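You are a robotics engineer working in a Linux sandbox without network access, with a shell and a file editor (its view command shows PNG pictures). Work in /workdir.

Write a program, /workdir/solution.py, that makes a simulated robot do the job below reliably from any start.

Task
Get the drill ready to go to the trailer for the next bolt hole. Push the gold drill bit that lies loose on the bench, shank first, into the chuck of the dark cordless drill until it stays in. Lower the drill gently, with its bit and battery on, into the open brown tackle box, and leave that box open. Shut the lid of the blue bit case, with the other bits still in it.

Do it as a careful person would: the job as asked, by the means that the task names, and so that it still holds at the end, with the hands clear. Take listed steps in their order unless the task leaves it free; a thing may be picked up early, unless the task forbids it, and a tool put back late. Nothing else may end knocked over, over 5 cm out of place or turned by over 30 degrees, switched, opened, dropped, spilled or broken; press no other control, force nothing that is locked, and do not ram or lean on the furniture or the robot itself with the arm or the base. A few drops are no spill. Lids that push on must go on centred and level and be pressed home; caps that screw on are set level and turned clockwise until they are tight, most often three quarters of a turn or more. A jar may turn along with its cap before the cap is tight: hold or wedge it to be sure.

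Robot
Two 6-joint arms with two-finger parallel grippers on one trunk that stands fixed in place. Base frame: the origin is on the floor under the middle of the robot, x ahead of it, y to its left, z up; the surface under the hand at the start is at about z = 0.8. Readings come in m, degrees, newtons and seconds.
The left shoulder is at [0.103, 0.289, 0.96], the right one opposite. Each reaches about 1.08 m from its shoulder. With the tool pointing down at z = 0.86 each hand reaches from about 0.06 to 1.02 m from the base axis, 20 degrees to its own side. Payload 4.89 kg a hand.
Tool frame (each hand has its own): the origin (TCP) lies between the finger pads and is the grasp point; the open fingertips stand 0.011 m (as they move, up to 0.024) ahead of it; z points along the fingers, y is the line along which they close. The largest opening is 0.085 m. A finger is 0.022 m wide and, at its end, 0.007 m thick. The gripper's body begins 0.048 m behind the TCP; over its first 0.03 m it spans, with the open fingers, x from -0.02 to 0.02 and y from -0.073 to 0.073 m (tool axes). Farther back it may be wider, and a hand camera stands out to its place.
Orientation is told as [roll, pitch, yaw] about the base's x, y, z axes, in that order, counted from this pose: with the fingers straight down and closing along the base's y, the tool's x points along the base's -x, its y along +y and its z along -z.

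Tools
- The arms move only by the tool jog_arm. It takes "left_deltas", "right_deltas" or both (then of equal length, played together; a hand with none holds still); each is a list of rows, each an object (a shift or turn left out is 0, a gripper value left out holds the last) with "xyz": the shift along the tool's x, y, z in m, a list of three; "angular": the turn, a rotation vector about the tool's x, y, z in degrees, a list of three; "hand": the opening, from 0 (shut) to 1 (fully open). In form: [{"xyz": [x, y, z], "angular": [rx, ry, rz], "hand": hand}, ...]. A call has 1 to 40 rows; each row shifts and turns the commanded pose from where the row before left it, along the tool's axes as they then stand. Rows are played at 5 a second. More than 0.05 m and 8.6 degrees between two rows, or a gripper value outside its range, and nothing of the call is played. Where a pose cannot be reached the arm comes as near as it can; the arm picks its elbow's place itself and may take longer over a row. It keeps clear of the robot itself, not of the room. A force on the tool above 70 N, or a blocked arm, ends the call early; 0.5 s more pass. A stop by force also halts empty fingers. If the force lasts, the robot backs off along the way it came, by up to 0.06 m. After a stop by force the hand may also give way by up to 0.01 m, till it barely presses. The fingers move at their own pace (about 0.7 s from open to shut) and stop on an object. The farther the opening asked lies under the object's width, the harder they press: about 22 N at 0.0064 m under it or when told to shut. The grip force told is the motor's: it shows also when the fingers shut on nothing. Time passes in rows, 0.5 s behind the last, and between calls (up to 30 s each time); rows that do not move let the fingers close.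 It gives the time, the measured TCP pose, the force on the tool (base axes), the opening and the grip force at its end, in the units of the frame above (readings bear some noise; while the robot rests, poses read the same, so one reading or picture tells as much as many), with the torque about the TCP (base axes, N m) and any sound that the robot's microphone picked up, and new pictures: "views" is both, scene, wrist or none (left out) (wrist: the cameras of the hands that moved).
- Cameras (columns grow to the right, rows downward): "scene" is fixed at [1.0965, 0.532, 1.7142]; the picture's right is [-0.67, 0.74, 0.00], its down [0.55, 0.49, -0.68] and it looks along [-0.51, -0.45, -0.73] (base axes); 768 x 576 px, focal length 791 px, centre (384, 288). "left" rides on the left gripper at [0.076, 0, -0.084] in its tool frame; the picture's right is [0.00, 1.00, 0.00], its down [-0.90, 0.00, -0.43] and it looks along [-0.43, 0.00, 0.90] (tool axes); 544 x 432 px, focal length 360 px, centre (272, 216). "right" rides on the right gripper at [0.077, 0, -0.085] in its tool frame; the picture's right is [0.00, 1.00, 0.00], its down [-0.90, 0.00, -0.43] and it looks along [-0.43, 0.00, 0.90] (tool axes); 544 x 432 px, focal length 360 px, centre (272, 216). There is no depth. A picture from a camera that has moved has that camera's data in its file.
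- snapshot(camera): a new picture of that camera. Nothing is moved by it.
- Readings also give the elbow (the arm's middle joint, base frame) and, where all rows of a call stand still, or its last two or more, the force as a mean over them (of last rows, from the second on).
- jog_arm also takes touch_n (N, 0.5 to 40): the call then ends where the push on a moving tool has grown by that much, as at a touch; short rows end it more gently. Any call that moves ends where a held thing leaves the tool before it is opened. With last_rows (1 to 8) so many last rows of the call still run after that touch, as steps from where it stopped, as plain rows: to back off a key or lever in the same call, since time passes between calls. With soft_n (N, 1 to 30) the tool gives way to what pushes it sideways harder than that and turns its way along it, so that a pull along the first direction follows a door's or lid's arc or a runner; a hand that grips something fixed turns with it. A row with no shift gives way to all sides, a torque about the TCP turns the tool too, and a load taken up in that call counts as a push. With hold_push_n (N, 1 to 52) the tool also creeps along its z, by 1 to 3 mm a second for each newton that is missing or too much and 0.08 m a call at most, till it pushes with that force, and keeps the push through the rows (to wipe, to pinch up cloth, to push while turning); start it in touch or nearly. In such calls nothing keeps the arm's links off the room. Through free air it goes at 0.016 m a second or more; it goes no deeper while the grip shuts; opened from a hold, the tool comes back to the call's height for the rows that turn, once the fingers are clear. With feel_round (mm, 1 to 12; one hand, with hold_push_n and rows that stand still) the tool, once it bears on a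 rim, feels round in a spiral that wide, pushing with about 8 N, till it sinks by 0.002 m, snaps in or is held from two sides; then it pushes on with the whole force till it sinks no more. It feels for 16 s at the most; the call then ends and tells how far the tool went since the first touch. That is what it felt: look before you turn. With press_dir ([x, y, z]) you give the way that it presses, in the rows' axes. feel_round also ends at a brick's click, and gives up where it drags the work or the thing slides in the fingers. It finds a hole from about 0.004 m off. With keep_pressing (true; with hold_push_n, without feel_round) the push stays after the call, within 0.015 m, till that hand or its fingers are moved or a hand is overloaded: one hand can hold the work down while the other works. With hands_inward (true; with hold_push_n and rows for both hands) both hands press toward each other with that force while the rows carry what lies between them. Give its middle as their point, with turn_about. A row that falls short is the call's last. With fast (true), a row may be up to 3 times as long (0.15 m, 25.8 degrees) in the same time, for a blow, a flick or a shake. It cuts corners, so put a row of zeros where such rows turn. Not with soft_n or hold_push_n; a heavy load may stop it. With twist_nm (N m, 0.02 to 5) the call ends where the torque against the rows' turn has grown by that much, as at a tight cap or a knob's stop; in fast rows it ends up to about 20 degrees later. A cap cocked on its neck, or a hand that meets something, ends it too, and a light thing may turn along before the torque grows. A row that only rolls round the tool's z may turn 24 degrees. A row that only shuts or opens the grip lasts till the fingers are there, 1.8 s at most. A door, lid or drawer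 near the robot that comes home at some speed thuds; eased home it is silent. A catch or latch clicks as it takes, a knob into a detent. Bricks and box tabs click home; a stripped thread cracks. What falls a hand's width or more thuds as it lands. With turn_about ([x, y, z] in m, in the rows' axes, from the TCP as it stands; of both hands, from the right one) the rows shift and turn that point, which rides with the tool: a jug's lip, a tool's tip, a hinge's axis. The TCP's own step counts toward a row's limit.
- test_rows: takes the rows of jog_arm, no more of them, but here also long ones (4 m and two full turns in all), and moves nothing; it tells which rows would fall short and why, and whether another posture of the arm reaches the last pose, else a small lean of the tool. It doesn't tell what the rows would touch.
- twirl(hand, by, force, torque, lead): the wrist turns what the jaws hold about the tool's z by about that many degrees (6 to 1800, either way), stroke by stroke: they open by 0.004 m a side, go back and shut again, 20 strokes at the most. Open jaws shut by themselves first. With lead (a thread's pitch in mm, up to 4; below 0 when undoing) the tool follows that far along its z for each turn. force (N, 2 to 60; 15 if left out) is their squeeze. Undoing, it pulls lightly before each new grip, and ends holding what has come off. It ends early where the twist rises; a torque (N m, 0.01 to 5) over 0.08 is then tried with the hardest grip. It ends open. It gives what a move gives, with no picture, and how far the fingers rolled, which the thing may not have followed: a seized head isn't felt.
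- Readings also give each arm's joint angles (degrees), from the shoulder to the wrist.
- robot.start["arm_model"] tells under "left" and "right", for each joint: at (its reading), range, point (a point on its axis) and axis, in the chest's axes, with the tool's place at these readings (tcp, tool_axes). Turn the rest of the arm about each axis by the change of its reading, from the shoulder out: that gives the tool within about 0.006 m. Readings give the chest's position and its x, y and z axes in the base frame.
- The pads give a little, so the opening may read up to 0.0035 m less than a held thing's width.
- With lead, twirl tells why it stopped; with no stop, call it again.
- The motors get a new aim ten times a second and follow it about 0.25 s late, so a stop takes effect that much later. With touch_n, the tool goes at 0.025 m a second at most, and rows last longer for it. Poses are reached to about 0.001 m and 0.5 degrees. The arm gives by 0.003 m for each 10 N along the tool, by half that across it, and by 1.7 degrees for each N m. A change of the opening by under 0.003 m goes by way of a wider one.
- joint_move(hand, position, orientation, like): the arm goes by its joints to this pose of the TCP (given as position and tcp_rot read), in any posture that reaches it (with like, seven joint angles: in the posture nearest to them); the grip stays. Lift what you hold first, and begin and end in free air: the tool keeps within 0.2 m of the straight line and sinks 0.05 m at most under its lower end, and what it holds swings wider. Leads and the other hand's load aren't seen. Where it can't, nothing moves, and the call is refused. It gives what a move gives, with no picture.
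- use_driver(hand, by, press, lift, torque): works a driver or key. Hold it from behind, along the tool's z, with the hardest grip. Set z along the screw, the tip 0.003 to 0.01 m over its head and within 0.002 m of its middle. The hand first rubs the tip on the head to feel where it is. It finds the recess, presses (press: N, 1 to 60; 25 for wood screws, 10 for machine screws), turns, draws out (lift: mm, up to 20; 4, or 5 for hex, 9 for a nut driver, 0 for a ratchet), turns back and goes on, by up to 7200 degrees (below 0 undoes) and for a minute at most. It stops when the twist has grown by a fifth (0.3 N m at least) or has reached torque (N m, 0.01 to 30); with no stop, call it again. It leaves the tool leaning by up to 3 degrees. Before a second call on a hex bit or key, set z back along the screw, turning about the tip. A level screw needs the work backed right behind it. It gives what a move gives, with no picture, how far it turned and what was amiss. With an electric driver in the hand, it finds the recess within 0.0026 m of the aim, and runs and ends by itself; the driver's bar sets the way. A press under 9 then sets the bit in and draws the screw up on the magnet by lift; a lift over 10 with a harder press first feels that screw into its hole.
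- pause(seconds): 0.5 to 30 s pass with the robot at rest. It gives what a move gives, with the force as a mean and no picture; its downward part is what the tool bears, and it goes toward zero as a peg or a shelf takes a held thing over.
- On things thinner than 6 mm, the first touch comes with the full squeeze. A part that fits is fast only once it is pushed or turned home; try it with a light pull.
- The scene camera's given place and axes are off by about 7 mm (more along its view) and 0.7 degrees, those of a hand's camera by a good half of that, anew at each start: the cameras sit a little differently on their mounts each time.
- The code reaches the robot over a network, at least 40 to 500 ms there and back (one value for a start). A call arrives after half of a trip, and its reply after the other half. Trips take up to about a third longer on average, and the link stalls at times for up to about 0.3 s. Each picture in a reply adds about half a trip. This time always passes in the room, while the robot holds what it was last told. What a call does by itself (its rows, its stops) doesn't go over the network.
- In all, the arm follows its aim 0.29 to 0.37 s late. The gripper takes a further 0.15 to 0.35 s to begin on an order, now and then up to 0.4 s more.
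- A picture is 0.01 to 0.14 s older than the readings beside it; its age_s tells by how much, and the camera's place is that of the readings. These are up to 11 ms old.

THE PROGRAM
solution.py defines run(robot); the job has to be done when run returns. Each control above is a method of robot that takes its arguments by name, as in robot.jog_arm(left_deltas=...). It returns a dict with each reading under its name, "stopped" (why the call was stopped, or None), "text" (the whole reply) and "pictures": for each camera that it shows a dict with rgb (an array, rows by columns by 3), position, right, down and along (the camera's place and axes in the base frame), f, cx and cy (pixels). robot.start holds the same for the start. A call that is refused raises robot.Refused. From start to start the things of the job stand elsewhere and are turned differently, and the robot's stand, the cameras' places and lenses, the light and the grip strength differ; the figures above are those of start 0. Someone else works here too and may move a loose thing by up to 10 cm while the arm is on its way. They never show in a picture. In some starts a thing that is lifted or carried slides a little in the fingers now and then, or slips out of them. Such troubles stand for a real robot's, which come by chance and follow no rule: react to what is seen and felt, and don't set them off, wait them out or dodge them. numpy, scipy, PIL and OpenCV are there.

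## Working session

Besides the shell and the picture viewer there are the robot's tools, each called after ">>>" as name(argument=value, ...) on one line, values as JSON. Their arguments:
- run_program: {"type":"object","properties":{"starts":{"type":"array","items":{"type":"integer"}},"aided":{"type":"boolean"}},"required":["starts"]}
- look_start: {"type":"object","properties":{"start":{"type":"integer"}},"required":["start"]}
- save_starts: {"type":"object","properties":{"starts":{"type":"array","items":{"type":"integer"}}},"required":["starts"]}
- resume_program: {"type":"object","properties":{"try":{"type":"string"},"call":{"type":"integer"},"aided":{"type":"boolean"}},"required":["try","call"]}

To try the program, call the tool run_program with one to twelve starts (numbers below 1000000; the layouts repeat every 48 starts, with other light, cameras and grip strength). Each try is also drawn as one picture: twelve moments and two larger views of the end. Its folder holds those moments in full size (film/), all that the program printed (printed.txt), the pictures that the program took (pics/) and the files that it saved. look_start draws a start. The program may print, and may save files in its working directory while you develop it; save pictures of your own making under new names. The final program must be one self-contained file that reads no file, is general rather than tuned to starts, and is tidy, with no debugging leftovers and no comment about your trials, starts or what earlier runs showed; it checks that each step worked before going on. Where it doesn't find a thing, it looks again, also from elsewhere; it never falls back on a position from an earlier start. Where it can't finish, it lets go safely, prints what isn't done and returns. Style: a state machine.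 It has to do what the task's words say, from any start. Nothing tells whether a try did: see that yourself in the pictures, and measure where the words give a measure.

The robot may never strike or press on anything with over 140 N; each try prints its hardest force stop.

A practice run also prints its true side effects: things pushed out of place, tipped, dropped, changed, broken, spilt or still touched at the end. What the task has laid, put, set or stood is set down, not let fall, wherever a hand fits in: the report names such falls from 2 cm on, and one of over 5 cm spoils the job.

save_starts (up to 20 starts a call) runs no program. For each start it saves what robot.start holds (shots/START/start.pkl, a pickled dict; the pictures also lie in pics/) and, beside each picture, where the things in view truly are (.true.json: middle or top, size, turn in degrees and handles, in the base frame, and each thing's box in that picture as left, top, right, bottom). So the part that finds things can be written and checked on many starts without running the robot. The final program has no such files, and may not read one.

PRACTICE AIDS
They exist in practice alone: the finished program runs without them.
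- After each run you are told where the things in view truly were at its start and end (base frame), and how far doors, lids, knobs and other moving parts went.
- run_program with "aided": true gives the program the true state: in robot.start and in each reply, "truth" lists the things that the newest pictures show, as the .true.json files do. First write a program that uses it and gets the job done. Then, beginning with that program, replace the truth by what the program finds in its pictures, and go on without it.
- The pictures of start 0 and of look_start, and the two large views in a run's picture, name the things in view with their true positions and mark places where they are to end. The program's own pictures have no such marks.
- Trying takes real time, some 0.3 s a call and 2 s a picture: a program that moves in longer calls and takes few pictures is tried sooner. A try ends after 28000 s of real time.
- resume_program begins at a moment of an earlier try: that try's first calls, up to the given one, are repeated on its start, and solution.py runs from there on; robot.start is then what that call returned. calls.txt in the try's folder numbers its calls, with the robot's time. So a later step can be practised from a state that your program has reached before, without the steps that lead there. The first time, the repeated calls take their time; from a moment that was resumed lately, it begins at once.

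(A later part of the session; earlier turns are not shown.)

```bash
cd /workdir && ls && wc -l src/*.py solution.py && cat tools/mk.sh && cat src/j_job.py
```

```text
pics
runs
shots
solution.py
src
start0
tmp
tools
   118 src/a_geometry.py
    85 src/b_arm.py
   110 src/c_things.py
   149 src/d_plan.py
   100 src/e_driver.py
   234 src/f_views.py
   297 src/g_find.py
   298 src/h_tasks.py
   209 src/i_lookout.py
   284 src/j_job.py
  1976 solution.py
  3860 total
#!/bin/bash
# "mk.sh dev" builds the program with the logging harness, "mk.sh" the plain one
cd /workdir
python - "$1" <<'PY'
import glob,sys,re,ast
src='\n\n'.join(open(f).read().rstrip('\n')+'\n' for f in sorted(glob.glob('src/[a-z]_*.py')))
if sys.argv[1]=='dev':
    job=src[src.index('class Job('):]
    names=[n for n in re.findall(r'    def (\w+)\(self\):',job) if re.search(r'self\.%s\b(?!\()'%n,job)]
    src+='\nSTATES=%r\n'%names+open('tools/dev2.py').read()
ast.parse(src); open('solution.py','w').write(src)
PY
# ======================================================================================
# The job as a state machine: each state is a method that returns the next one.
# ======================================================================================

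MOST_SETBACKS, MOST_STEPS = 14, 120
SHUT_ANGLE = 4.0
DRILL_WEIGHT = 13.0


class Job(Lookout):
    def __init__(self, robot):
        super().__init__(robot)
        self.setbacks, self.way_out = 0, {hand: [] for hand in HANDS}
        self.take = self.leave = self.bit_plan = None
        self.fumbled = self.stowed = self.shut = False

    def run(self):
        state = self.get_ready
        for _ in range(MOST_STEPS):
            try:
                state = state()
            except (Setback, self.robot.Refused) as trouble:
                print(f"Setback: {trouble}")
                self.setbacks += 1
                state = self.recover
            if state is None or self.setbacks > MOST_SETBACKS + 4:
                break
        self.report()

    # ---- Getting the picture and deciding ----

    def get_ready(self):
        for hand in HANDS:
            self.lead(hand, [pose((SAFE_HEIGHT - self.tool(hand)[2, 3]) * EZ) @ self.tool(hand)], 1.0)
            self.grip(hand, FULL_OPENING)
        return self.survey

    def survey(self):
        missing = self.locate_all(self.free_hands(), self.explore() if self.scene is None else ())
        if set(missing) - {"bit"} and self.load is None and self.setbacks < MOST_SETBACKS:
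            raise Setback("not found: " + ", ".join(missing))
        return self.decide

    def decide(self):
        """Chooses the next step. What is still in a hand after a setback is first set down."""
        giving_up = self.setbacks >= MOST_SETBACKS
        if self.holds("bit"):
            return self.lay_bit_down
        if self.holds("drill"):
            self.leave = self.scene.best_leaving(self.take, self.fumbled or giving_up)
            return self.carry_drill
        self.park(*HANDS)
        if giving_up or self.shut:
            return None
        if self.stowed:
            return self.shut_case
        self.setbacks += 4 * (self.scene.bit is None and not self.scene.fitted)
        move = self.scene.best_move()
        if move is not None:
            self.take, self.leave = move
            return self.take_drill
        self.bit_plan = self.scene.best_bit_grasp()[1] if self.scene.drill.rest == ON_BACK else None
        if self.bit_plan is None:
            raise Setback("no way to go on was found")
        return self.pick_bit

    def recover(self):
        """Sees whether the load is still held, notes where the trouble was and backs out of there."""
        if self.load is not None:
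            self.force(self.load.hand)
            if self.opening(self.load.hand) < (0.02 if self.holds("drill") else 0.004):
                self.load = None
        if self.scene is not None:
            away = [(hand, self.tool(hand)) for hand in HANDS if gap(self.tool(hand), PARKED[hand])[0] > 0.05]
            self.scene = replace(self.scene, mishaps=(*self.scene.mishaps, *away))
        for hand in HANDS:
            self.back_out(hand)
        return self.survey

    def enter(self, hand, track):
        """Goes down a track that leads away from a tight place, and keeps it as the way out."""
        self.way_out[hand] = track
        self.glide(hand, track[::-1])

    def back_out(self, hand):
        track, self.way_out[hand] = self.way_out[hand], []
        if len(track):
            self.glide(hand, self.rest_of(hand, track), touch_n=8 + DRILL_WEIGHT * self.holds("drill"))

    # ---- The bit ----

    def pick_bit(self):
        hand, track = self.bit_plan
        planned = self.scene.bit
        self.grip(hand, BIT_OPENING)
        self.go(hand, track[-1])
        view = self.look(hand)
        self.check_scene(other_hand(hand), [view])
        for lowest in (1, 0):
            bit = refined(self.scene.bit, [view], self.hulls_but("bit"), reaches=(14, 8, 4, 3))
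            self.note(shank_first(bit, [view], self.hulls_but("bit")))
            if bit.support < LEAST_SUPPORT or shift_between(self.scene.bit, planned) > 0.015:
                raise Setback("the bit does not lie as it was taken to")
            way = self.scene.bit.frame @ inverse(planned.frame) @ track
            self.way_out[hand] = way
            self.glide(hand, way[:0:-1] if lowest else way[1::-1])
            self.settle(hand, way[lowest])
            view = self.look(hand) if lowest else None
        held = inverse(self.tool(hand)) @ self.scene.bit.frame
        self.grip(hand, 0)
        if not 0.005 < self.opening(hand) < 0.013:
            self.grip(hand, BIT_OPENING)
            raise Setback("the fingers missed the bit")
        self.load = Load(hand, "bit", pose(-held[1, 3] * EY) @ held)
        self.back_out(hand)
        return self.present_bit

    def lay_bit_down(self):
        """Puts the bit back on the bench, from where it can be taken with a known hold."""
        hand = self.load.hand
        self.park(other_hand(hand))
        track = self.scene.best_bit_place(hand, self.load.pose)
        if track is None:
            raise Setback("there is no place for the bit")
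        self.go(hand, track[-1])
        self.enter(hand, track[1:])
        self.follow(hand, [pose(-0.002 * EZ) @ track[0]], step=0.002, touch_n=3)
        self.grip(hand, 0.013, BIT_OPENING)
        self.load = None
        self.back_out(hand)
        return self.survey

    def present_bit(self):
        """Brings the bit's shank in front of the chuck."""
        hand, axis = self.load.hand, self.scene.drill.frame[:3, 2]
        self.park(other_hand(hand))
        cost, tool = self.scene.best_insertion(hand, self.load.pose)
        if not np.isfinite(cost):
            raise Setback("the chuck is out of reach")
        self.go(hand, pose(STAND_OFF * axis) @ tool)
        self.check_scene(other_hand(hand), [self.look(hand)])
        return self.insert_bit

    def find_chuck(self, idle):
        """The chuck's pose, from slanting views of its hole that lie far apart."""
        drill, views = self.scene.drill.frame, []

        def cost_of(rays):
            level = [unit(np.cross(ray, drill[:3, 2])) for ray in (rays, *[view.frame[:3, 2] for view in views])]
            return 25 * np.maximum(np.abs(rays @ drill[:3, 2] + 0.76) - 0.12, 0) + sum(5 * np.abs(level[0] @ old) for old in level[1:])

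        for count in range(4):
            views += self.look_at(idle, drill[:3, 3], cost_of)
            chuck = centred_on_hole(drill, views)
            if count and chuck is not None:
                return chuck
        raise Setback("the chuck's hole is not seen")

    def insert_bit(self):
        """Lowers the shank into the chuck; where it lands on the rim, it feels round for the hole."""
        hand = self.load.hand
        chuck = self.find_chuck(other_hand(hand))
        self.park(other_hand(hand))
        axis = chuck[:3, 2]
        mouth = aimed(chuck[:3, 3], axis, self.load_frame()[:3, 0]) @ inverse(self.load.pose)

        def depth():
            return (mouth - self.tool(hand))[:3, 3] @ axis

        self.enter(hand, raised(mouth, [0.018, STAND_OFF], axis))
        self.settle(hand, self.way_out[hand][0])
        self.way_out[hand] = raised(mouth, np.arange(-0.03, STAND_OFF, 0.01), axis)
        if not self.follow(hand, [pose(-(CHUCK_DEPTH + 0.008) * axis) @ mouth], step=0.002, touch_n=3):
            raise Setback("the bit went past the chuck")
        first = depth()
        if first < 0.7 * CHUCK_DEPTH:
            self.jog(hand, [{}] * 5, hold_push_n=6, feel_round=5, press_dir=(-axis @ self.tool(hand)[:3, :3]).tolist())
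        if depth() - min(first, 0) < 0.35 * CHUCK_DEPTH:
            raise Setback("the bit missed the chuck's mouth")
        return self.press_bit

    def press_bit(self):
        """Pushes the bit home and tries it with a light pull."""
        hand, axis = self.load.hand, self.scene.drill.frame[:3, 2]
        self.way_out[hand] = raised(self.tool(hand), np.arange(0, 0.07, 0.01), axis)
        for _ in range(25):
            push = self.inch(hand, -0.0012 * axis) @ axis
            if "snap" in self.reading["text"] or push > 22:
                break
        deepest = self.tool(hand)[:3, 3]
        while self.inch(hand, 0.001 * axis) @ axis > -1.8:
            if (self.tool(hand)[:3, 3] - deepest) @ axis > 0.006:
                raise Setback("the bit does not stay in the chuck")
        self.inch(hand, -0.001 * axis)
        self.grip(hand, BIT_OPENING)
        self.load, self.scene = None, replace(self.scene, bit=None, fitted=True)
        self.way_out[hand] = self.tool(hand) @ pose(np.outer(np.arange(6) * -0.01, EZ))
        self.back_out(hand)
        return self.survey

    # ---- The drill ----

    def take_drill(self):
        hand, grip = self.take.hand, self.take.grip
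        self.grip(hand, grip.opening)
        self.go(hand, self.take.empty[-1])
        views = self.check_scene(other_hand(hand), [self.look(hand)])
        self.note(refined(self.scene.drill, views, self.hulls_but("drill"), reaches=(6, 4, 3), firmness=5))
        self.take = take = least([self.scene.hold(hand, grip, self.scene.drill), (50, self.take)])[1]
        self.enter(hand, take.empty)
        self.settle(hand, take.empty[0])
        self.grip(hand, 0)
        if abs(self.opening(hand) - grip.width) > 0.006:
            self.grip(hand, grip.opening)
            raise Setback("the fingers missed the drill's handle")
        self.load, self.way_out[hand], self.fumbled = Load(hand, "drill", inverse(grip.tool)), take.loaded, False
        self.back_out(hand)
        if self.force(hand)[2] > -0.6 * DRILL_WEIGHT:
            raise Setback("the drill did not come up")
        return self.carry_drill

    def carry_drill(self):
        """Brings the drill over its new place and makes sure that this is still free."""
        hand = self.load.hand
        self.park(other_hand(hand))
        self.go(hand, self.leave.loaded[-1])
        self.check_scene(other_hand(hand))
        return self.set_drill_down

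    def set_drill_down(self):
        """Lowers the drill until its weight is off the hand, and only then lets go."""
        hand, leave, self.fumbled = self.load.hand, self.leave, True
        self.enter(hand, leave.loaded[2:])
        self.way_out[hand] = leave.loaded
        self.follow(hand, [*leave.loaded[1::-1], pose(-0.012 * EZ) @ leave.loaded[0]], step=0.002, touch_n=5)
        if not any(self.inch(hand, -0.0012 * EZ)[2] > -1.5 for _ in range(35)):
            raise Setback("nothing took the drill's weight")
        self.grip(hand, *np.linspace(leave.grip.width + 0.002, leave.grip.opening, 5))
        self.load, self.way_out[hand] = None, leave.empty
        self.note(leave.drill)
        self.stowed = bool(self.scene.in_box(leave.drill.frame))
        self.back_out(hand)
        return self.survey

    # ---- The case ----

    def shut_case(self):
        case = self.scene.case
        tracks, own = lid_tracks(case)
        costs = np.array([own + shortage(self.scene.space(hand, 0, skip=["case"], touched=case.blocks[:1])
                                         .room_at(tracks).min(axis=1)) for hand in HANDS])
        if not np.isfinite(costs.min()):
            raise Setback("the case's lid is out of reach")
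        h, k = np.unravel_index(costs.argmin(), costs.shape)
        hand, track = HANDS[h], tracks[k]
        self.grip(hand, 0)
        self.go(hand, track[0])
        self.check_scene(other_hand(hand), [self.look(hand)])
        self.enter(hand, track[2::-1])
        self.way_out[hand] = track[::-1]
        self.glide(hand, track[3:-1], touch_n=8)
        self.follow(hand, [pose(-0.006 * EZ) @ track[-1]], step=0.002, touch_n=5)
        height = self.tool(hand)[2, 3] - track[-1][2, 3]
        self.way_out[hand] = raised(self.tool(hand), [0, 0.04, 0.08])
        self.note(Thing("case", (*case.place[:3], 0.0)))
        self.back_out(hand)
        self.grip(hand, FULL_OPENING)
        missing = self.locate_all(HANDS)
        self.shut = abs(height) < 0.004 and "case" not in missing and abs(self.scene.case.place[3]) < SHUT_ANGLE
        if not self.shut:
            raise Setback("the case's lid is not shut")
        return self.decide

    # ---- The end ----

    def report(self):
        done = {"put the bit into the chuck": self.scene is not None and self.scene.fitted,
                "lower the drill into the box": self.stowed, "shut the bit case": self.shut}
        undone = [step for step, is_done in done.items() if not is_done]
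        print("Not done: " + "; ".join(undone) + "." if undone else "The job is done.")


def run(robot):
    Job(robot).run()
```

>>> run_program(starts=[25,28,30,33,7,8], aided=true)

```text
start 25: the program ran to its end; ended at 898 s after 431 calls; force stops 0; side effects: none; picture: runs/024_start25/film.png
truly, at the start (base frame, m): drill chuck middle [0.704, -0.072, 0.828], turned to -6.3 degrees (shut 0.0, open 360.0); black cordless drill middle [0.704, 0.023, 0.832], turned -140.0 degrees; tackle box top [0.832, -0.237, 0.804], turned -89.0 degrees; blue bit case lid middle [0.702, 0.317, 0.888], turned to 111.9 degrees (shut 0.0, open 112.0); drill speed switch middle [0.63, -0.039, 0.826], slid to 0.0 (shut 0.0, open 0.01); tackle box lid middle [0.833, -0.379, 1.136], turned to 98.0 degrees (shut 0.0, open 98.0); large drill bit middle [0.47, -0.045, 0.805], turned -135.0 degrees; drill clutch ring middle [0.68, -0.043, 0.828], turned to 0.0 degrees (shut 0.0, open 120.0); thickest drill bit middle [0.736, 0.203, 0.809], turned -135.0 degrees; drill direction switch middle [0.686, 0.002, 0.835], slid to 0.005 (shut -0.005, open 0.005); thick drill bit middle [0.76, 0.22, 0.808], turned -135.0 degrees; blue bit case middle [0.776, 0.243, 0.811], turned -135.0 degrees; medium drill bit middle [0.785, 0.234, 0.807], turned -135.0 degrees; drill trigger middle [0.713, -0.002, 0.831], slid to -0.0 (shut 0.0, open 0.008); brown tackle box middle [0.832, -0.241, 0.895], turned -89.0 degrees; thin drill bit middle [0.807, 0.251, 0.806], turned -135.0 degrees
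truly, at the end (base frame, m): drill chuck middle [0.894, -0.266, 0.952], turned to -4.9 degrees (shut 0.0, open 360.0); black cordless drill middle [0.863, -0.253, 0.864], turned -111.0 degrees; tackle box top [0.832, -0.237, 0.804], turned -89.0 degrees; blue bit case lid middle [0.78, 0.239, 0.826], turned to -0.0 degrees (shut 0.0, open 112.0)
truly, parts that move: drill chuck turns from 0 (shut) to 360 (open) degrees: -6.3 at the start, -6.3 to -4.9 on the way, -4.9 at the end; blue bit case lid turns from 0 (shut) to 112 (open) degrees: 111.9 at the start, -0 to 111.9 on the way, -0 at the end; drill speed switch slides from 0 (shut) to 10 (open) mm: 0 at the start, 0 to 0 on the way, 0 at the end; tackle box lid turns from 0 (shut) to 98 (open) degrees: 98 at the start, 98 to 98 on the way, 98 at the end; drill clutch ring turns from 0 (shut) to 120 (open) degrees: 0 at the start, 0 to 0 on the way, 0 at the end; drill direction switch slides from -5 (shut) to 5 (open) mm: 5 at the start, 5 to 5 on the way, 5 at the end; drill trigger slides from 0 (shut) to 8 (open) mm: -0 at the start, -0 to -0 on the way, -0 at the end; blue bit case latch slides from 0 (shut) to 22 (open) mm: 0 at the start, 0 to 0 on the way, 0 at the end
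Setback: stopped in row 4 (left hand): the force on the tool changed by as much as was ask / The job is done. / calls 431 setbacks 1 t 898

start 28: the program ran to its end; ended at 839 s after 361 calls; force stops 0; side effects: none; picture: runs/024_start28/film.png
truly, at the start (base frame, m): drill chuck middle [0.558, 0.042, 0.828], turned to 1.4 degrees (shut 0.0, open 360.0); black cordless drill middle [0.613, 0.12, 0.832], turned -175.0 degrees; tackle box top [0.78, -0.165, 0.804], turned 120.0 degrees; blue bit case lid middle [0.703, 0.387, 0.888], turned to 111.9 degrees (shut 0.0, open 112.0); tackle box lid middle [0.709, -0.042, 1.136], turned to 98.0 degrees (shut 0.0, open 98.0); brown tackle box middle [0.778, -0.161, 0.895], turned 120.0 degrees
truly, at the end (base frame, m): drill chuck middle [0.807, -0.094, 0.952], turned to 0.0 degrees (shut 0.0, open 360.0); black cordless drill middle [0.793, -0.125, 0.864], turned -23.0 degrees; blue bit case lid middle [0.781, 0.31, 0.826], turned to -0.0 degrees (shut 0.0, open 112.0)
truly, parts that move: drill chuck turns from 0 (shut) to 360 (open) degrees: 1.4 at the start, 0 to 1.4 on the way, 0 at the end; blue bit case lid turns from 0 (shut) to 112 (open) degrees: 111.9 at the start, -0 to 111.9 on the way, -0 at the end; tackle box lid turns from 0 (shut) to 98 (open) degrees: 98 at the start, 98 to 98 on the way, 98 at the end; drill direction switch slides from -5 (shut) to 5 (open) mm: 5 at the start, 5 to 5 on the way, 5 at the end; blue bit case latch slides from 0 (shut) to 22 (open) mm: 0 at the start, 0 to 0 on the way, 0 at the end; drill trigger slides from 0 (shut) to 8 (open) mm: -0 at the start, -0 to -0 on the way, -0 at the end; drill clutch ring turns from 0 (shut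) to 120 (open) degrees: 0 at the start, 0 to 0 on the way, 0 at the end; drill speed switch slides from 0 (shut) to 10 (open) mm: -0 at the start, -0 to -0 on the way, 0 at the end
The job is done. / calls 361 setbacks 0 t 838

start 30: the program ran to its end; ended at 1342 s after 650 calls; force stops 0; side effects: drill floor is still touched; picture: runs/024_start30/film.png
truly, at the start (base frame, m): drill chuck middle [0.517, 0.112, 0.828], turned to 1.4 degrees (shut 0.0, open 360.0); black cordless drill middle [0.602, 0.155, 0.832], turned 157.0 degrees; tackle box top [0.952, -0.154, 0.804], turned 25.0 degrees; blue bit case lid middle [0.773, 0.316, 0.888], turned to 112.0 degrees (shut 0.0, open 112.0); drill speed switch middle [0.513, 0.193, 0.826], slid to 0.0 (shut 0.0, open 0.01); drill direction switch middle [0.575, 0.162, 0.835], slid to 0.0049 (shut -0.005, open 0.005); large drill bit middle [0.54, -0.045, 0.805], turned -135.0 degrees; drill clutch ring middle [0.532, 0.146, 0.828], turned to 0.0 degrees (shut 0.0, open 120.0); drill trigger middle [0.584, 0.136, 0.831], slid to -0.0 (shut 0.0, open 0.008); drill battery middle [0.693, 0.067, 0.838], turned 157.0 degrees
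truly, at the end (base frame, m): drill chuck middle [0.73, 0.069, 1.048], turned to 1.4 degrees (shut 0.0, open 360.0); black cordless drill middle [0.686, -0.003, 1.004], turned 150.0 degrees; tackle box top [0.952, -0.154, 0.804], turned 25.0 degrees; blue bit case lid middle [0.773, 0.316, 0.888], turned to 112.0 degrees (shut 0.0, open 112.0); drill trigger middle [0.7, 0.02, 1.008], slid to -0.0 (shut 0.0, open 0.008); drill direction switch middle [0.688, 0.008, 1.03], slid to 0.005 (shut -0.005, open 0.005); drill battery middle [0.691, 0.016, 0.879], turned 150.0 degrees; drill clutch ring middle [0.712, 0.037, 1.056], turned to 0.0 degrees (shut 0.0, open 120.0); drill speed switch middle [0.7, 0.013, 1.099], slid to -0.0 (shut 0.0, open 0.01); large drill bit middle [0.54, -0.045, 0.805], turned -135.0 degrees; thickest drill bit middle [0.807, 0.203, 0.809], turned -135.0 degrees; blue bit case latch middle [0.88, 0.155, 0.818], slid to 0.0 (shut 0.0, open 0.022); thick drill bit middle [0.83, 0.219, 0.808], turned -135.0 degrees; brown tackle box middle [0.955, -0.152, 0.895], turned 25.0 degrees; medium drill bit middle [0.856, 0.233, 0.807], turned -135.0 degrees; blue bit case middle [0.847, 0.243, 0.811], turned -135.0 degrees
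truly, parts that move: drill chuck turns from 0 (shut) to 360 (open) degrees: 1.4 at the start, 1.4 to 1.4 on the way, 1.4 at the end; blue bit case lid turns from 0 (shut) to 112 (open) degrees: 112 at the start, 112 to 112 on the way, 112 at the end; drill speed switch slides from 0 (shut) to 10 (open) mm: 0 at the start, 0 to 0 on the way, -0 at the end; drill direction switch slides from -5 (shut) to 5 (open) mm: 4.9 at the start, 4.9 to 5 on the way, 5 at the end; drill clutch ring turns from 0 (shut) to 120 (open) degrees: 0 at the start, 0 to 0 on the way, 0 at the end; drill trigger slides from 0 (shut) to 8 (open) mm: -0 at the start, -0 to -0 on the way, -0 at the end; tackle box lid turns from 0 (shut) to 98 (open) degrees: 98 at the start, 98 to 98 on the way, 98 at the end; blue bit case latch slides from 0 (shut) to 22 (open) mm: 0 at the start, 0 to 0 on the way, 0 at the end
Setback: the right hand fell short / Setback: the right hand fell short / Setback: the right hand fell short / Setback: the right hand fell short / Setback: the right hand fell short / Setback: the right hand fell short / Setback: the right hand fell short / Setback: the right hand fell short / Setback: the right hand fell short / Not done: put the bit into the chuck; lower the drill into the box; shut the bit case. / calls 650 setbacks 19 t 1342

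start 33: the program ran to its end; ended at 1011 s after 412 calls; force stops 0; side effects: none; picture: runs/024_start33/film.png
truly, at the start (base frame, m): drill chuck middle [0.627, -0.05, 0.828], turned to -2.0 degrees (shut 0.0, open 360.0); black cordless drill middle [0.65, 0.042, 0.832], turned -154.0 degrees; tackle box top [0.761, -0.233, 0.804], turned 178.0 degrees; blue bit case lid middle [0.739, 0.282, 0.888], turned to 112.0 degrees (shut 0.0, open 112.0); tackle box lid middle [0.619, -0.228, 1.136], turned to 98.0 degrees (shut 0.0, open 98.0); large drill bit middle [0.505, -0.081, 0.805], turned -135.0 degrees; drill clutch ring middle [0.611, -0.017, 0.828], turned to 0.0 degrees (shut 0.0, open 120.0); drill speed switch middle [0.563, -0.001, 0.826], slid to 0.0 (shut 0.0, open 0.01); drill direction switch middle [0.627, 0.026, 0.835], slid to 0.005 (shut -0.005, open 0.005); brown tackle box middle [0.757, -0.233, 0.895], turned 178.0 degrees; drill trigger middle [0.653, 0.016, 0.831], slid to -0.0 (shut 0.0, open 0.008); drill battery middle [0.776, 0.054, 0.838], turned -154.0 degrees
truly, at the end (base frame, m): drill chuck middle [0.803, -0.17, 0.952], turned to 0.2 degrees (shut 0.0, open 360.0); black cordless drill middle [0.783, -0.198, 0.864], turned -37.0 degrees; blue bit case lid middle [0.818, 0.204, 0.826], turned to -0.0 degrees (shut 0.0, open 112.0)
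truly, parts that move: drill chuck turns from 0 (shut) to 360 (open) degrees: -2 at the start, -2 to 0.2 on the way, 0.2 at the end; blue bit case lid turns from 0 (shut) to 112 (open) degrees: 112 at the start, -0 to 112 on the way, -0 at the end; tackle box lid turns from 0 (shut) to 98 (open) degrees: 98 at the start, 98 to 98 on the way, 98 at the end; drill clutch ring turns from 0 (shut) to 120 (open) degrees: 0 at the start, 0 to 0 on the way, 0 at the end; drill speed switch slides from 0 (shut) to 10 (open) mm: 0 at the start, 0 to 0 on the way, 0 at the end; drill direction switch slides from -5 (shut) to 5 (open) mm: 5 at the start, 5 to 5 on the way, 5 at the end; drill trigger slides from 0 (shut) to 8 (open) mm: -0 at the start, -0 to -0 on the way, -0 at the end; blue bit case latch slides from 0 (shut) to 22 (open) mm: 0 at the start, 0 to 0 on the way, -0 at the end
Setback: stopped in row 5 (right hand): the force on the tool changed by as much as was as / Setback: stopped in row 3 (left hand): the force on the tool changed by as much as was ask / The job is done. / calls 412 setbacks 2 t 1011

start 7: the program ran to its end; ended at 1128 s after 444 calls; force stops 0; side effects: none; picture: runs/024_start7/film.png
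truly, at the start (base frame, m): drill chuck middle [0.594, 0.055, 0.948], turned to -0.0 degrees (shut 0.0, open 360.0); black cordless drill middle [0.582, 0.023, 0.86], turned -20.0 degrees; tackle box top [0.746, -0.261, 0.804], turned 54.0 degrees; blue bit case lid middle [0.702, 0.246, 0.888], turned to 112.0 degrees (shut 0.0, open 112.0); drill speed switch middle [0.613, 0.109, 0.891], slid to 0.0 (shut 0.0, open 0.01); drill battery middle [0.539, -0.096, 0.864], turned -20.0 degrees; drill clutch ring middle [0.598, 0.066, 0.913], turned to 0.0 degrees (shut 0.0, open 120.0); tackle box lid middle [0.829, -0.145, 1.136], turned to 98.0 degrees (shut 0.0, open 98.0); drill trigger middle [0.582, 0.024, 0.886], slid to -0.0 (shut 0.0, open 0.008); drill direction switch middle [0.595, 0.044, 0.873], slid to 0.005 (shut -0.005, open 0.005); large drill bit middle [0.47, -0.116, 0.805], turned -135.0 degrees
truly, at the end (base frame, m): drill chuck middle [0.818, -0.257, 0.952], turned to 0.7 degrees (shut 0.0, open 360.0); black cordless drill middle [0.784, -0.257, 0.864], turned -90.0 degrees; tackle box top [0.746, -0.261, 0.804], turned 54.0 degrees; blue bit case lid middle [0.78, 0.168, 0.826], turned to -0.0 degrees (shut 0.0, open 112.0)
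truly, parts that move: drill chuck turns from 0 (shut) to 360 (open) degrees: -0 at the start, -0 to 0.7 on the way, 0.7 at the end; blue bit case lid turns from 0 (shut) to 112 (open) degrees: 112 at the start, -0 to 112 on the way, -0 at the end; drill speed switch slides from 0 (shut) to 10 (open) mm: 0 at the start, 0 to 0 on the way, 0 at the end; drill clutch ring turns from 0 (shut) to 120 (open) degrees: 0 at the start, 0 to 0 on the way, 0 at the end; tackle box lid turns from 0 (shut) to 98 (open) degrees: 98 at the start, 98 to 98 on the way, 98 at the end; drill trigger slides from 0 (shut) to 8 (open) mm: -0 at the start, -0 to -0 on the way, -0 at the end; drill direction switch slides from -5 (shut) to 5 (open) mm: 5 at the start, 5 to 5 on the way, 5 at the end; blue bit case latch slides from 0 (shut) to 22 (open) mm: 0 at the start, 0 to 0 on the way, 0 at the end
Setback: the bit missed the chuck's mouth / Setback: stopped in row 1 (left hand): the held thing left the tool; the commanded pose is / Setback: stopped in row 4 (left hand): the force on the tool changed by as much as was ask / The job is done. / calls 444 setbacks 3 t 1127

start 8: the program ran to its end; ended at 584 s after 274 calls; force stops 0; side effects: none; picture: runs/024_start8/film.png
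truly, at the start (base frame, m): drill chuck middle [0.54, 0.303, 0.948], turned to -0.0 degrees (shut 0.0, open 360.0); black cordless drill middle [0.535, 0.269, 0.86], turned -9.0 degrees; blue bit case lid middle [0.702, 0.316, 0.888], turned to 112.0 degrees (shut 0.0, open 112.0); drill clutch ring middle [0.542, 0.315, 0.913], turned to 0.0 degrees (shut 0.0, open 120.0); drill speed switch middle [0.549, 0.359, 0.891], slid to 0.0 (shut 0.0, open 0.01); drill trigger middle [0.535, 0.27, 0.886], slid to -0.0 (shut 0.0, open 0.008); drill direction switch middle [0.544, 0.292, 0.873], slid to 0.005 (shut -0.005, open 0.005); large drill bit middle [0.47, -0.045, 0.805], turned -135.0 degrees; drill battery middle [0.516, 0.144, 0.864], turned -9.0 degrees
truly, at the end (base frame, m): drill chuck middle [0.932, -0.227, 0.952], turned to -0.1 degrees (shut 0.0, open 360.0); black cordless drill middle [0.903, -0.209, 0.864], turned -120.0 degrees; blue bit case lid middle [0.78, 0.238, 0.826], turned to -0.0 degrees (shut 0.0, open 112.0)
truly, parts that move: drill chuck turns from 0 (shut) to 360 (open) degrees: -0 at the start, -0.1 to -0 on the way, -0.1 at the end; blue bit case lid turns from 0 (shut) to 112 (open) degrees: 112 at the start, -0 to 112 on the way, -0 at the end; drill clutch ring turns from 0 (shut) to 120 (open) degrees: 0 at the start, 0 to 0 on the way, 0 at the end; drill speed switch slides from 0 (shut) to 10 (open) mm: 0 at the start, 0 to 0 on the way, 0 at the end; drill trigger slides from 0 (shut) to 8 (open) mm: -0 at the start, -0 to -0 on the way, -0 at the end; drill direction switch slides from -5 (shut) to 5 (open) mm: 5 at the start, 5 to 5 on the way, 5 at the end; blue bit case latch slides from 0 (shut) to 22 (open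) mm: 0 at the start, 0 to 0 on the way, 0 at the end; tackle box lid turns from 0 (shut) to 98 (open) degrees: 98 at the start, 98 to 98 on the way, 98 at the end
Setback: stopped in row 3 (left hand): the force on the tool changed by as much as was ask / The job is done. / calls 274 setbacks 1 t 584
```

```bash
cd /workdir && cat src/a_geometry.py src/b_arm.py src/c_things.py
```

```text
import functools
import itertools
from dataclasses import dataclass, replace

import cv2
import numpy as np
from scipy.ndimage import binary_dilation, map_coordinates
from scipy.optimize import least_squares
from scipy.spatial import ConvexHull
from scipy.spatial.transform import Rotation

# ======================================================================================
# Geometry: poses are 4 x 4 matrices, lengths are in metres and angles in degrees.
# ======================================================================================

EX, EY, EZ = np.eye(3)
HANDS = ("left", "right")


def unit(v):
    v = np.asarray(v, float)
    return v / np.maximum(np.linalg.norm(v, axis=-1, keepdims=True), 1e-12)


def pose(position=(0, 0, 0), rotation=np.eye(3)):
    position, rotation = np.asarray(position, float), np.asarray(rotation, float)
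    out = np.zeros(np.broadcast_shapes(position.shape[:-1], rotation.shape[:-2]) + (4, 4))
    out[..., :3, :3], out[..., :3, 3], out[..., 3, 3] = rotation, position, 1
    return out


def turn(axis, degrees, about=(0, 0, 0)):
    """The pose that turns space about an axis through a point."""
    vector = unit(axis) * np.radians(np.asarray(degrees, float))[..., None]
    rotation = Rotation.from_rotvec(vector.reshape(-1, 3)).as_matrix()
    rotation = rotation.reshape(vector.shape + (3,))
    return pose(about - rotation @ np.asarray(about, float), rotation)


def aimed(position, z, x):
    """The pose at a position whose z is given and whose x comes nearest to the given x."""
    z = unit(z)
    x = unit(x - z * np.sum(x * z, axis=-1, keepdims=True))
    return pose(position, np.stack(np.broadcast_arrays(x, np.cross(z, x), z), axis=-1))


def placed(place):
    """The pose of an (x, y, yaw) on the floor plan."""
    place = np.asarray(place, float)
    return pose(place * (1, 1, 0), turn(EZ, place[..., 2])[..., :3, :3])


def nudge(values):
    """The pose of a shift followed by a rotation vector."""
    return pose(values[:3], Rotation.from_rotvec(values[3:], degrees=True).as_matrix())


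def inverse(poses):
    back = np.swapaxes(poses[..., :3, :3], -1, -2)
    return pose(-(back @ poses[..., :3, 3:])[..., 0], back)


def apply(poses, points):
    points = np.asarray(points, float)
    if points.ndim == 1:
        return poses[..., :3, :3] @ points + poses[..., :3, 3]
    return points @ np.swapaxes(poses[..., :3, :3], -1, -2) + poses[..., None, :3, 3]


def turn_between(a, b):
    """The rotation vector that leads from pose a to pose b, in the axes of a."""
    return Rotation.from_matrix(a[:3, :3].T @ b[:3, :3]).as_rotvec(degrees=True)


def gap(a, b):
    """The distance and the angle between two poses."""
    return np.linalg.norm(a[:3, 3] - b[:3, 3]), np.linalg.norm(turn_between(a, b))


def line(a, b, step=0.01, angle=3.0):
    """Even steps from pose a (left out) to pose b."""
    distance, degrees = gap(a, b)
    count = max(1, int(np.ceil(max(distance / step, degrees / angle) - 1e-6)))
    share = np.arange(1, count + 1)[:, None] / count
    turns = Rotation.from_rotvec(share * turn_between(a, b), degrees=True).as_matrix()
    return pose(a[:3, 3] + share * (b[:3, 3] - a[:3, 3]), a[:3, :3] @ turns)


def beads(a, b, radius, count):
    """A row of spheres (x, y, z, radius) from a to b."""
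    return np.column_stack([np.linspace(a, b, count), np.full(count, radius)])


def carried(spheres, frame):
    return np.column_stack([apply(frame, spheres[:, :3]), spheres[:, 3]])


def block(low, high, frame=np.eye(4), rounding=0.0):
    """A cuboid between two corners in a frame, as (pose of its middle, half sizes, rounding)."""
    low, high = np.asarray(low, float), np.asarray(high, float)
    return frame @ pose((low + high) / 2), np.abs(high - low) / 2, rounding


def rod(a, b, radius):
    """The capsule round the line from a to b, as a rounded cuboid."""
    along = np.subtract(b, a)
    return block(np.full(3, -radius), radius + np.linalg.norm(along) * EZ,
                 aimed(a, along, np.array([0.31, 0.53, 0.79])), radius)


def moved(blocks, frame):
    return [(frame @ middle, half, rounding) for middle, half, rounding in blocks]


def grown(blocks, by):
    return [(middle, half + by, rounding + by) for middle, half, rounding in blocks]


# ======================================================================================
# The arms: kinematics, and the spheres that stand for their links and hands.
# ======================================================================================

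SHOULDER = {"left": np.array([0.06, 0.42, 0.96]), "right": np.array([0.06, -0.42, 0.96])}
INWARD = {"left": -1.0, "right": 1.0}
UPPER_ARM, FOREARM, WRIST_ASIDE, WRIST_AHEAD, WRIST_TO_TCP = 0.425, 0.392, 0.134, 0.1, 0.2421
JOINT_LOW = np.array([-160, -88, 10, -60, 14, -172.0])
JOINT_HIGH = np.array([160, 108, 156, 220, 166, 172.0])
TOOL_DOWN = np.diag([-1.0, 1.0, -1.0])
FULL_OPENING = 0.085
PAD_HALF_WIDTH = 0.011
CAMERA_MOUNT = aimed((0.0769, 0, -0.08465), (-0.4297, 0, 0.9030), EY)
ARM_MARGIN, HAND_MARGIN = 0.008, 0.003
LINKS = ((0, 1, 0.056, 8), (1, 2, 0.062, 4), (3, 4, 0.041, 14), (5, 6, 0.043, 6),
         (7, 8, 0.043, 4), (9, 10, 0.042, 5))
LINK_RADII = np.concatenate([np.full(count, radius) for _, _, radius, count in LINKS])


def fingertip(opening):
    """How far the fingertips stand ahead of the TCP at an opening."""
    return 0.0244 - 0.0134 * (opening / FULL_OPENING) ** 2.6


def forward(hand, joints):
    """The tool's poses and the middles of the link spheres for rows of joint angles."""
    heading, lift, elbow, pitch, swing, roll = np.radians(joints).T[..., None]
    out = np.cos(heading) * EX + np.sin(heading) * EY
    left = np.cross(EZ, out)
    inward = INWARD[hand] * left
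    upper = SHOULDER[hand] + UPPER_ARM * (np.sin(lift) * out + np.cos(lift) * EZ)
    fore = upper + FOREARM * (np.sin(lift + elbow) * out + np.cos(lift + elbow) * EZ)
    dip = lift + elbow - pitch
    ahead = np.cos(dip) * out - np.sin(dip) * EZ
    bend = fore + WRIST_ASIDE * inward
    wrist = bend + WRIST_AHEAD * ahead
    z = np.sin(swing) * np.cross(left, ahead) + np.cos(swing) * left
    x = -np.cos(roll) * ahead - np.sin(roll) * np.cross(ahead, z)
    ends = (SHOULDER[hand] + 0.138 * inward, upper + 0.138 * inward, upper, upper + 0.007 * inward,
            fore + 0.007 * inward, fore - 0.015 * inward, bend, bend - 0.015 * ahead, wrist,
            wrist - 0.02 * z, wrist + 0.085 * z)
    links = [np.linspace(ends[a], ends[b], count, axis=1) for a, b, _, count in LINKS]
    return aimed(wrist + WRIST_TO_TCP * z, z, x), np.concatenate(links, axis=1)


def joints_for(hand, tools):
    """Joint angles for rows of tool poses; NaN where a pose is out of reach."""
    x, z = tools[:, :3, 0], tools[:, :3, 2]
    wrist = tools[:, :3, 3] - WRIST_TO_TCP * z - SHOULDER[hand]
    with np.errstate(invalid="ignore"):
        reach = np.sqrt(wrist[:, 0] ** 2 + wrist[:, 1] ** 2 - WRIST_ASIDE ** 2)
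        heading = np.arctan2(wrist[:, 1], wrist[:, 0]) - np.arctan2(INWARD[hand] * WRIST_ASIDE, reach)
        out = np.cos(heading)[:, None] * EX + np.sin(heading)[:, None] * EY
        dip = np.arctan2(-np.sum(z * out, 1), -z[:, 2])
        swing = np.arccos(np.sum(z * np.cross(EZ, out), 1))
        far, high = reach - WRIST_AHEAD * np.cos(dip), wrist[:, 2] + WRIST_AHEAD * np.sin(dip)
        elbow = np.arccos((far ** 2 + high ** 2 - UPPER_ARM ** 2 - FOREARM ** 2)
                          / (2 * UPPER_ARM * FOREARM))
    lift = np.arctan2(far, high) - np.arctan2(FOREARM * np.sin(elbow), UPPER_ARM + FOREARM * np.cos(elbow))
    ahead = np.cos(dip)[:, None] * out - np.sin(dip)[:, None] * EZ
    roll = np.arctan2(-np.sum(x * np.cross(ahead, z), 1), -np.sum(x * ahead, 1))
    return np.degrees(np.column_stack([heading, lift, elbow, lift + elbow - dip, swing, roll]))


def hand_spheres(opening):
    """The gripper and its camera as spheres in the tool frame, margins included."""
    tip, half = fingertip(opening), opening / 2
    body = [beads((0, 0, -0.160), (0, 0, -0.128), 0.040, 2),
            beads((0, -0.020, -0.068), (0, 0.020, -0.068), 0.020, 3),
            beads((0, -0.028, -0.094), (0, 0.028, -0.094), 0.020, 3),
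            beads((0.026, 0, -0.112), (0.054, 0, -0.116), 0.013, 2),
            [(0.084, 0, -0.098, 0.021)]]
    fingers = []
    for side in (-1, 1):
        body.append(beads((-0.043, side * 0.009, -0.091), (-0.043, side * 0.009, -0.109), 0.013, 2))
        body.append(beads((0, side * (half + 0.020), tip - 0.053),
                          (0, side * (0.050 + 0.2 * half), -0.061 - 0.5 * half), 0.017, 3))
        for x in (-0.007, 0, 0.007):
            fingers.append([(x, side * (half + 0.004), tip - 0.004, 0.004)])
        for x in (-0.0055, 0.0055):
            fingers.append(beads((x, side * (half + 0.0065), tip - 0.012),
                                 (x, side * (half + 0.008), tip - 0.036), 0.0065, 3))
    return np.vstack([np.vstack(body) + (0, 0, 0, HAND_MARGIN), *fingers])


# ======================================================================================
# The things of the job: their sizes and shapes, each in its own frame. Blocks stand for them
# in planning; hulls (the corners of convex parts) stand for them in pictures.
# ======================================================================================

BENCH_Z = 0.8


def slab(low, high, rounding=0.0, frame=np.eye(4)):
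    """The hull of a cuboid whose edges along z are rounded."""
    angles = np.radians(np.add.outer([0, 90, 180, 270], [0, 45, 90] if rounding else [45])).ravel()
    around = np.column_stack([np.cos(angles), np.sin(angles)])
    quarter = np.repeat([(1, 1), (0, 1), (0, 0), (1, 0)], len(around) // 4, axis=0)
    rim = np.where(quarter, np.subtract(high[:2], rounding), np.add(low[:2], rounding)) + rounding * around
    return apply(frame, [(x, y, z) for z in (low[2], high[2]) for x, y in rim])


def spindle(*stations, y=0.0):
    """The hull of a round body along z, from its (z, radius) stations."""
    return np.array([(radius * np.cos(a), y + radius * np.sin(a), z)
                     for z, radius in stations for a in np.arange(12) * np.pi / 6])


def prism(half_width, *outline):
    """The hull of an outline in (y, z), drawn out to both sides along x."""
    return np.array([(x, y, z) for x in (-half_width, half_width) for y, z in outline])


# The bench's frame lies at the inner foot of its backboard's free end; x runs along that board.
BENCH_TOP = slab((0.0, -0.80, BENCH_Z), (1.3, 0.0, BENCH_Z))
BOARD_HULLS = [slab((0, 0, BENCH_Z), (1.3, 0.025, BENCH_Z + 0.15))]
BENCH_BLOCKS = [block((-0.3, -1.2, 0.6), (2, 0.3, BENCH_Z)),
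                block((-0.005, -0.005, 0.6), (2, 0.03, BENCH_Z + 0.155)),
                block((0.70, -0.40, BENCH_Z), (0.88, -0.26, BENCH_Z + 0.28))]

# The box's frame lies under its middle; x points to its hinge.
BOX_X, BOX_Y, BOX_WALL, BOX_FLOOR, BOX_RIM = 0.130, 0.150, 0.004, BENCH_Z + 0.004, BENCH_Z + 0.19
BOX_LID = pose((0.127, 0, BOX_RIM + 0.015)) @ turn(EY, 98)
BOX_HULLS = [slab((-0.129, -0.149, BENCH_Z), (0.129, 0.149, BOX_RIM), 0.018),
             slab((-0.260, -0.147, -0.012), (0.0, 0.147, -0.002), 0.008, BOX_LID)]
BOX_BLOCKS = [block((-BOX_X, -BOX_Y, BENCH_Z), (BOX_WALL - BOX_X, BOX_Y, BOX_RIM)),
              block((BOX_X - BOX_WALL, -BOX_Y, BENCH_Z), (BOX_X + 0.005, BOX_Y, BOX_RIM + 0.015)),
              block((-BOX_X, -BOX_Y, BENCH_Z), (BOX_X, BOX_WALL - BOX_Y, BOX_RIM)),
              block((-BOX_X, BOX_Y - BOX_WALL, BENCH_Z), (BOX_X, BOX_Y, BOX_RIM)),
              block((-0.282, -BOX_Y, -0.016), (0.004, BOX_Y, 0.004), BOX_LID),
              block((-0.145, -0.072, 0.0), (-0.112, 0.072, 0.048), BOX_LID)]

# The case's frame lies under the middle of its hinge; x points to its front.
CASE_HINGE, CASE_DEPTH, CASE_HALF = np.array([0, 0, BENCH_Z + 0.02]), 0.143, 0.085


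def case_lid(angle):
    return pose(CASE_HINGE) @ turn(EY, -angle)


def case_hulls(angle):
    return [slab((0.003, -CASE_HALF, BENCH_Z), (CASE_DEPTH, CASE_HALF, BENCH_Z + 0.02), 0.014),
            slab((0.003, -CASE_HALF, 0.0), (CASE_DEPTH, CASE_HALF, 0.005), 0.010, case_lid(angle))]


def case_blocks(angle):
    return [block((-0.005, -0.088, BENCH_Z), (0.17, 0.088, BENCH_Z + 0.025)),
            block((0.0, -0.088, -0.004), (0.160, 0.088, 0.010), case_lid(angle))]


# The drill's frame lies in the chuck's mouth: z points out of the chuck, y away from the battery.
DRILL_HULLS = [
    spindle((0.0, 0.012), (-0.010, 0.017)),
    spindle((-0.010, 0.018), (-0.018, 0.020), (-0.053, 0.020)),
    spindle((-0.053, 0.023), (-0.080, 0.026)),
    spindle((-0.080, 0.027), (-0.100, 0.029), (-0.170, 0.028), (-0.181, 0.020), y=0.001),
    slab((-0.017, -0.137, 0.020), (0.017, -0.091, 0.135), 0.016, turn(EX, 90)),
    prism(0.008, (-0.065, -0.090), (-0.065, -0.072), (-0.030, -0.066), (-0.030, -0.090)),
    prism(0.031, (-0.154, -0.124), (-0.154, -0.024), (-0.143, -0.027), (-0.135, -0.065), (-0.135, -0.124)),
    prism(0.037, (-0.205, -0.116), (-0.205, 0.001), (-0.180, 0.001), (-0.154, -0.027), (-0.154, -0.116))]
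DRILL_BLOCKS = [
    block((-0.016, -0.016, -0.030), (0.016, 0.016, 0.0), rounding=0.008),
    block((-0.021, -0.021, -0.075), (0.021, 0.021, -0.008), rounding=0.015),
    block((-0.027, -0.027, -0.100), (0.027, 0.027, -0.052), rounding=0.015),
    block((-0.029, -0.030, -0.182), (0.029, 0.036, -0.080), rounding=0.015),
    block((-0.014, -0.040, -0.090), (0.014, -0.025, -0.058)),
    block((-0.031, -0.037, -0.106), (0.031, -0.027, -0.092)),
    block((-0.008, -0.066, -0.090), (0.008, -0.040, -0.070)),
    block((-0.031, -0.154, -0.125), (0.031, -0.131, -0.055)),
    block((-0.031, -0.154, -0.055), (0.031, -0.138, -0.024)),
    block((-0.037, -0.205, -0.116), (0.037, -0.154, -0.027)),
    block((-0.037, -0.205, -0.030), (0.037, -0.180, 0.001)),
    block((-0.037, -0.037, -0.020), (0.037, 0.0, 0.002), pose((0, -0.155, -0.026)) @ turn(EX, -45))]
DRILL_HANDLE = block((-0.0215, -0.140, -0.138), (0.0215, -0.020, -0.072), rounding=0.010)
DRILL_SPHERES = np.vstack(
    [beads((0, 0, -0.016), (0, 0, -0.060), 0.021, 3), beads((0, 0.002, -0.085), (0, 0.002, -0.157), 0.031, 5),
     beads((0, -0.045, -0.114), (0, -0.130, -0.114), 0.024, 4)]
    + [beads((x, *a), (x, *b), 0.012, count) for x in (-0.029, 0.029) for a, b, count in
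       (((-0.197, -0.108), (-0.197, -0.007), 8), ((-0.182, -0.007), (-0.146, -0.034), 3),
        ((-0.172, -0.108), (-0.144, -0.116), 2))])
# The ways in which the drill can lie: on its back with the chuck up, on either side, or on its battery.
ON_BACK, UPRIGHT = 0, 3
DRILL_RESTS = [pose((0, 0, BENCH_Z + 0.176)) @ turn(EX, 18.9),
               *[pose((0, 0, BENCH_Z + 0.028)) @ turn(EY, side * 90) @ turn(EZ, -side * 3.3) for side in (-1, 1)],
               pose((0, 0, BENCH_Z + 0.205)) @ turn(EX, 90)]

# The bit's frame lies in the end of its shank; z points to its tip.
BIT_LENGTH, BIT_RADIUS, CHUCK_DEPTH = 0.116, 0.0045, 0.022
BIT_HULL = spindle((0, BIT_RADIUS), (BIT_LENGTH - 0.003, BIT_RADIUS), (BIT_LENGTH, 0.001))
BIT_BLOCK = rod((0, 0, 0), BIT_LENGTH * EZ, BIT_RADIUS)
BIT_SPHERES = beads(0.004 * EZ, (BIT_LENGTH - 0.004) * EZ, BIT_RADIUS + 0.002, 10)
BIT_REST = pose((-BIT_LENGTH / 2, 0, BENCH_Z + BIT_RADIUS)) @ turn(EY, 90)
SEATED = pose((0, 0, -CHUCK_DEPTH))
```

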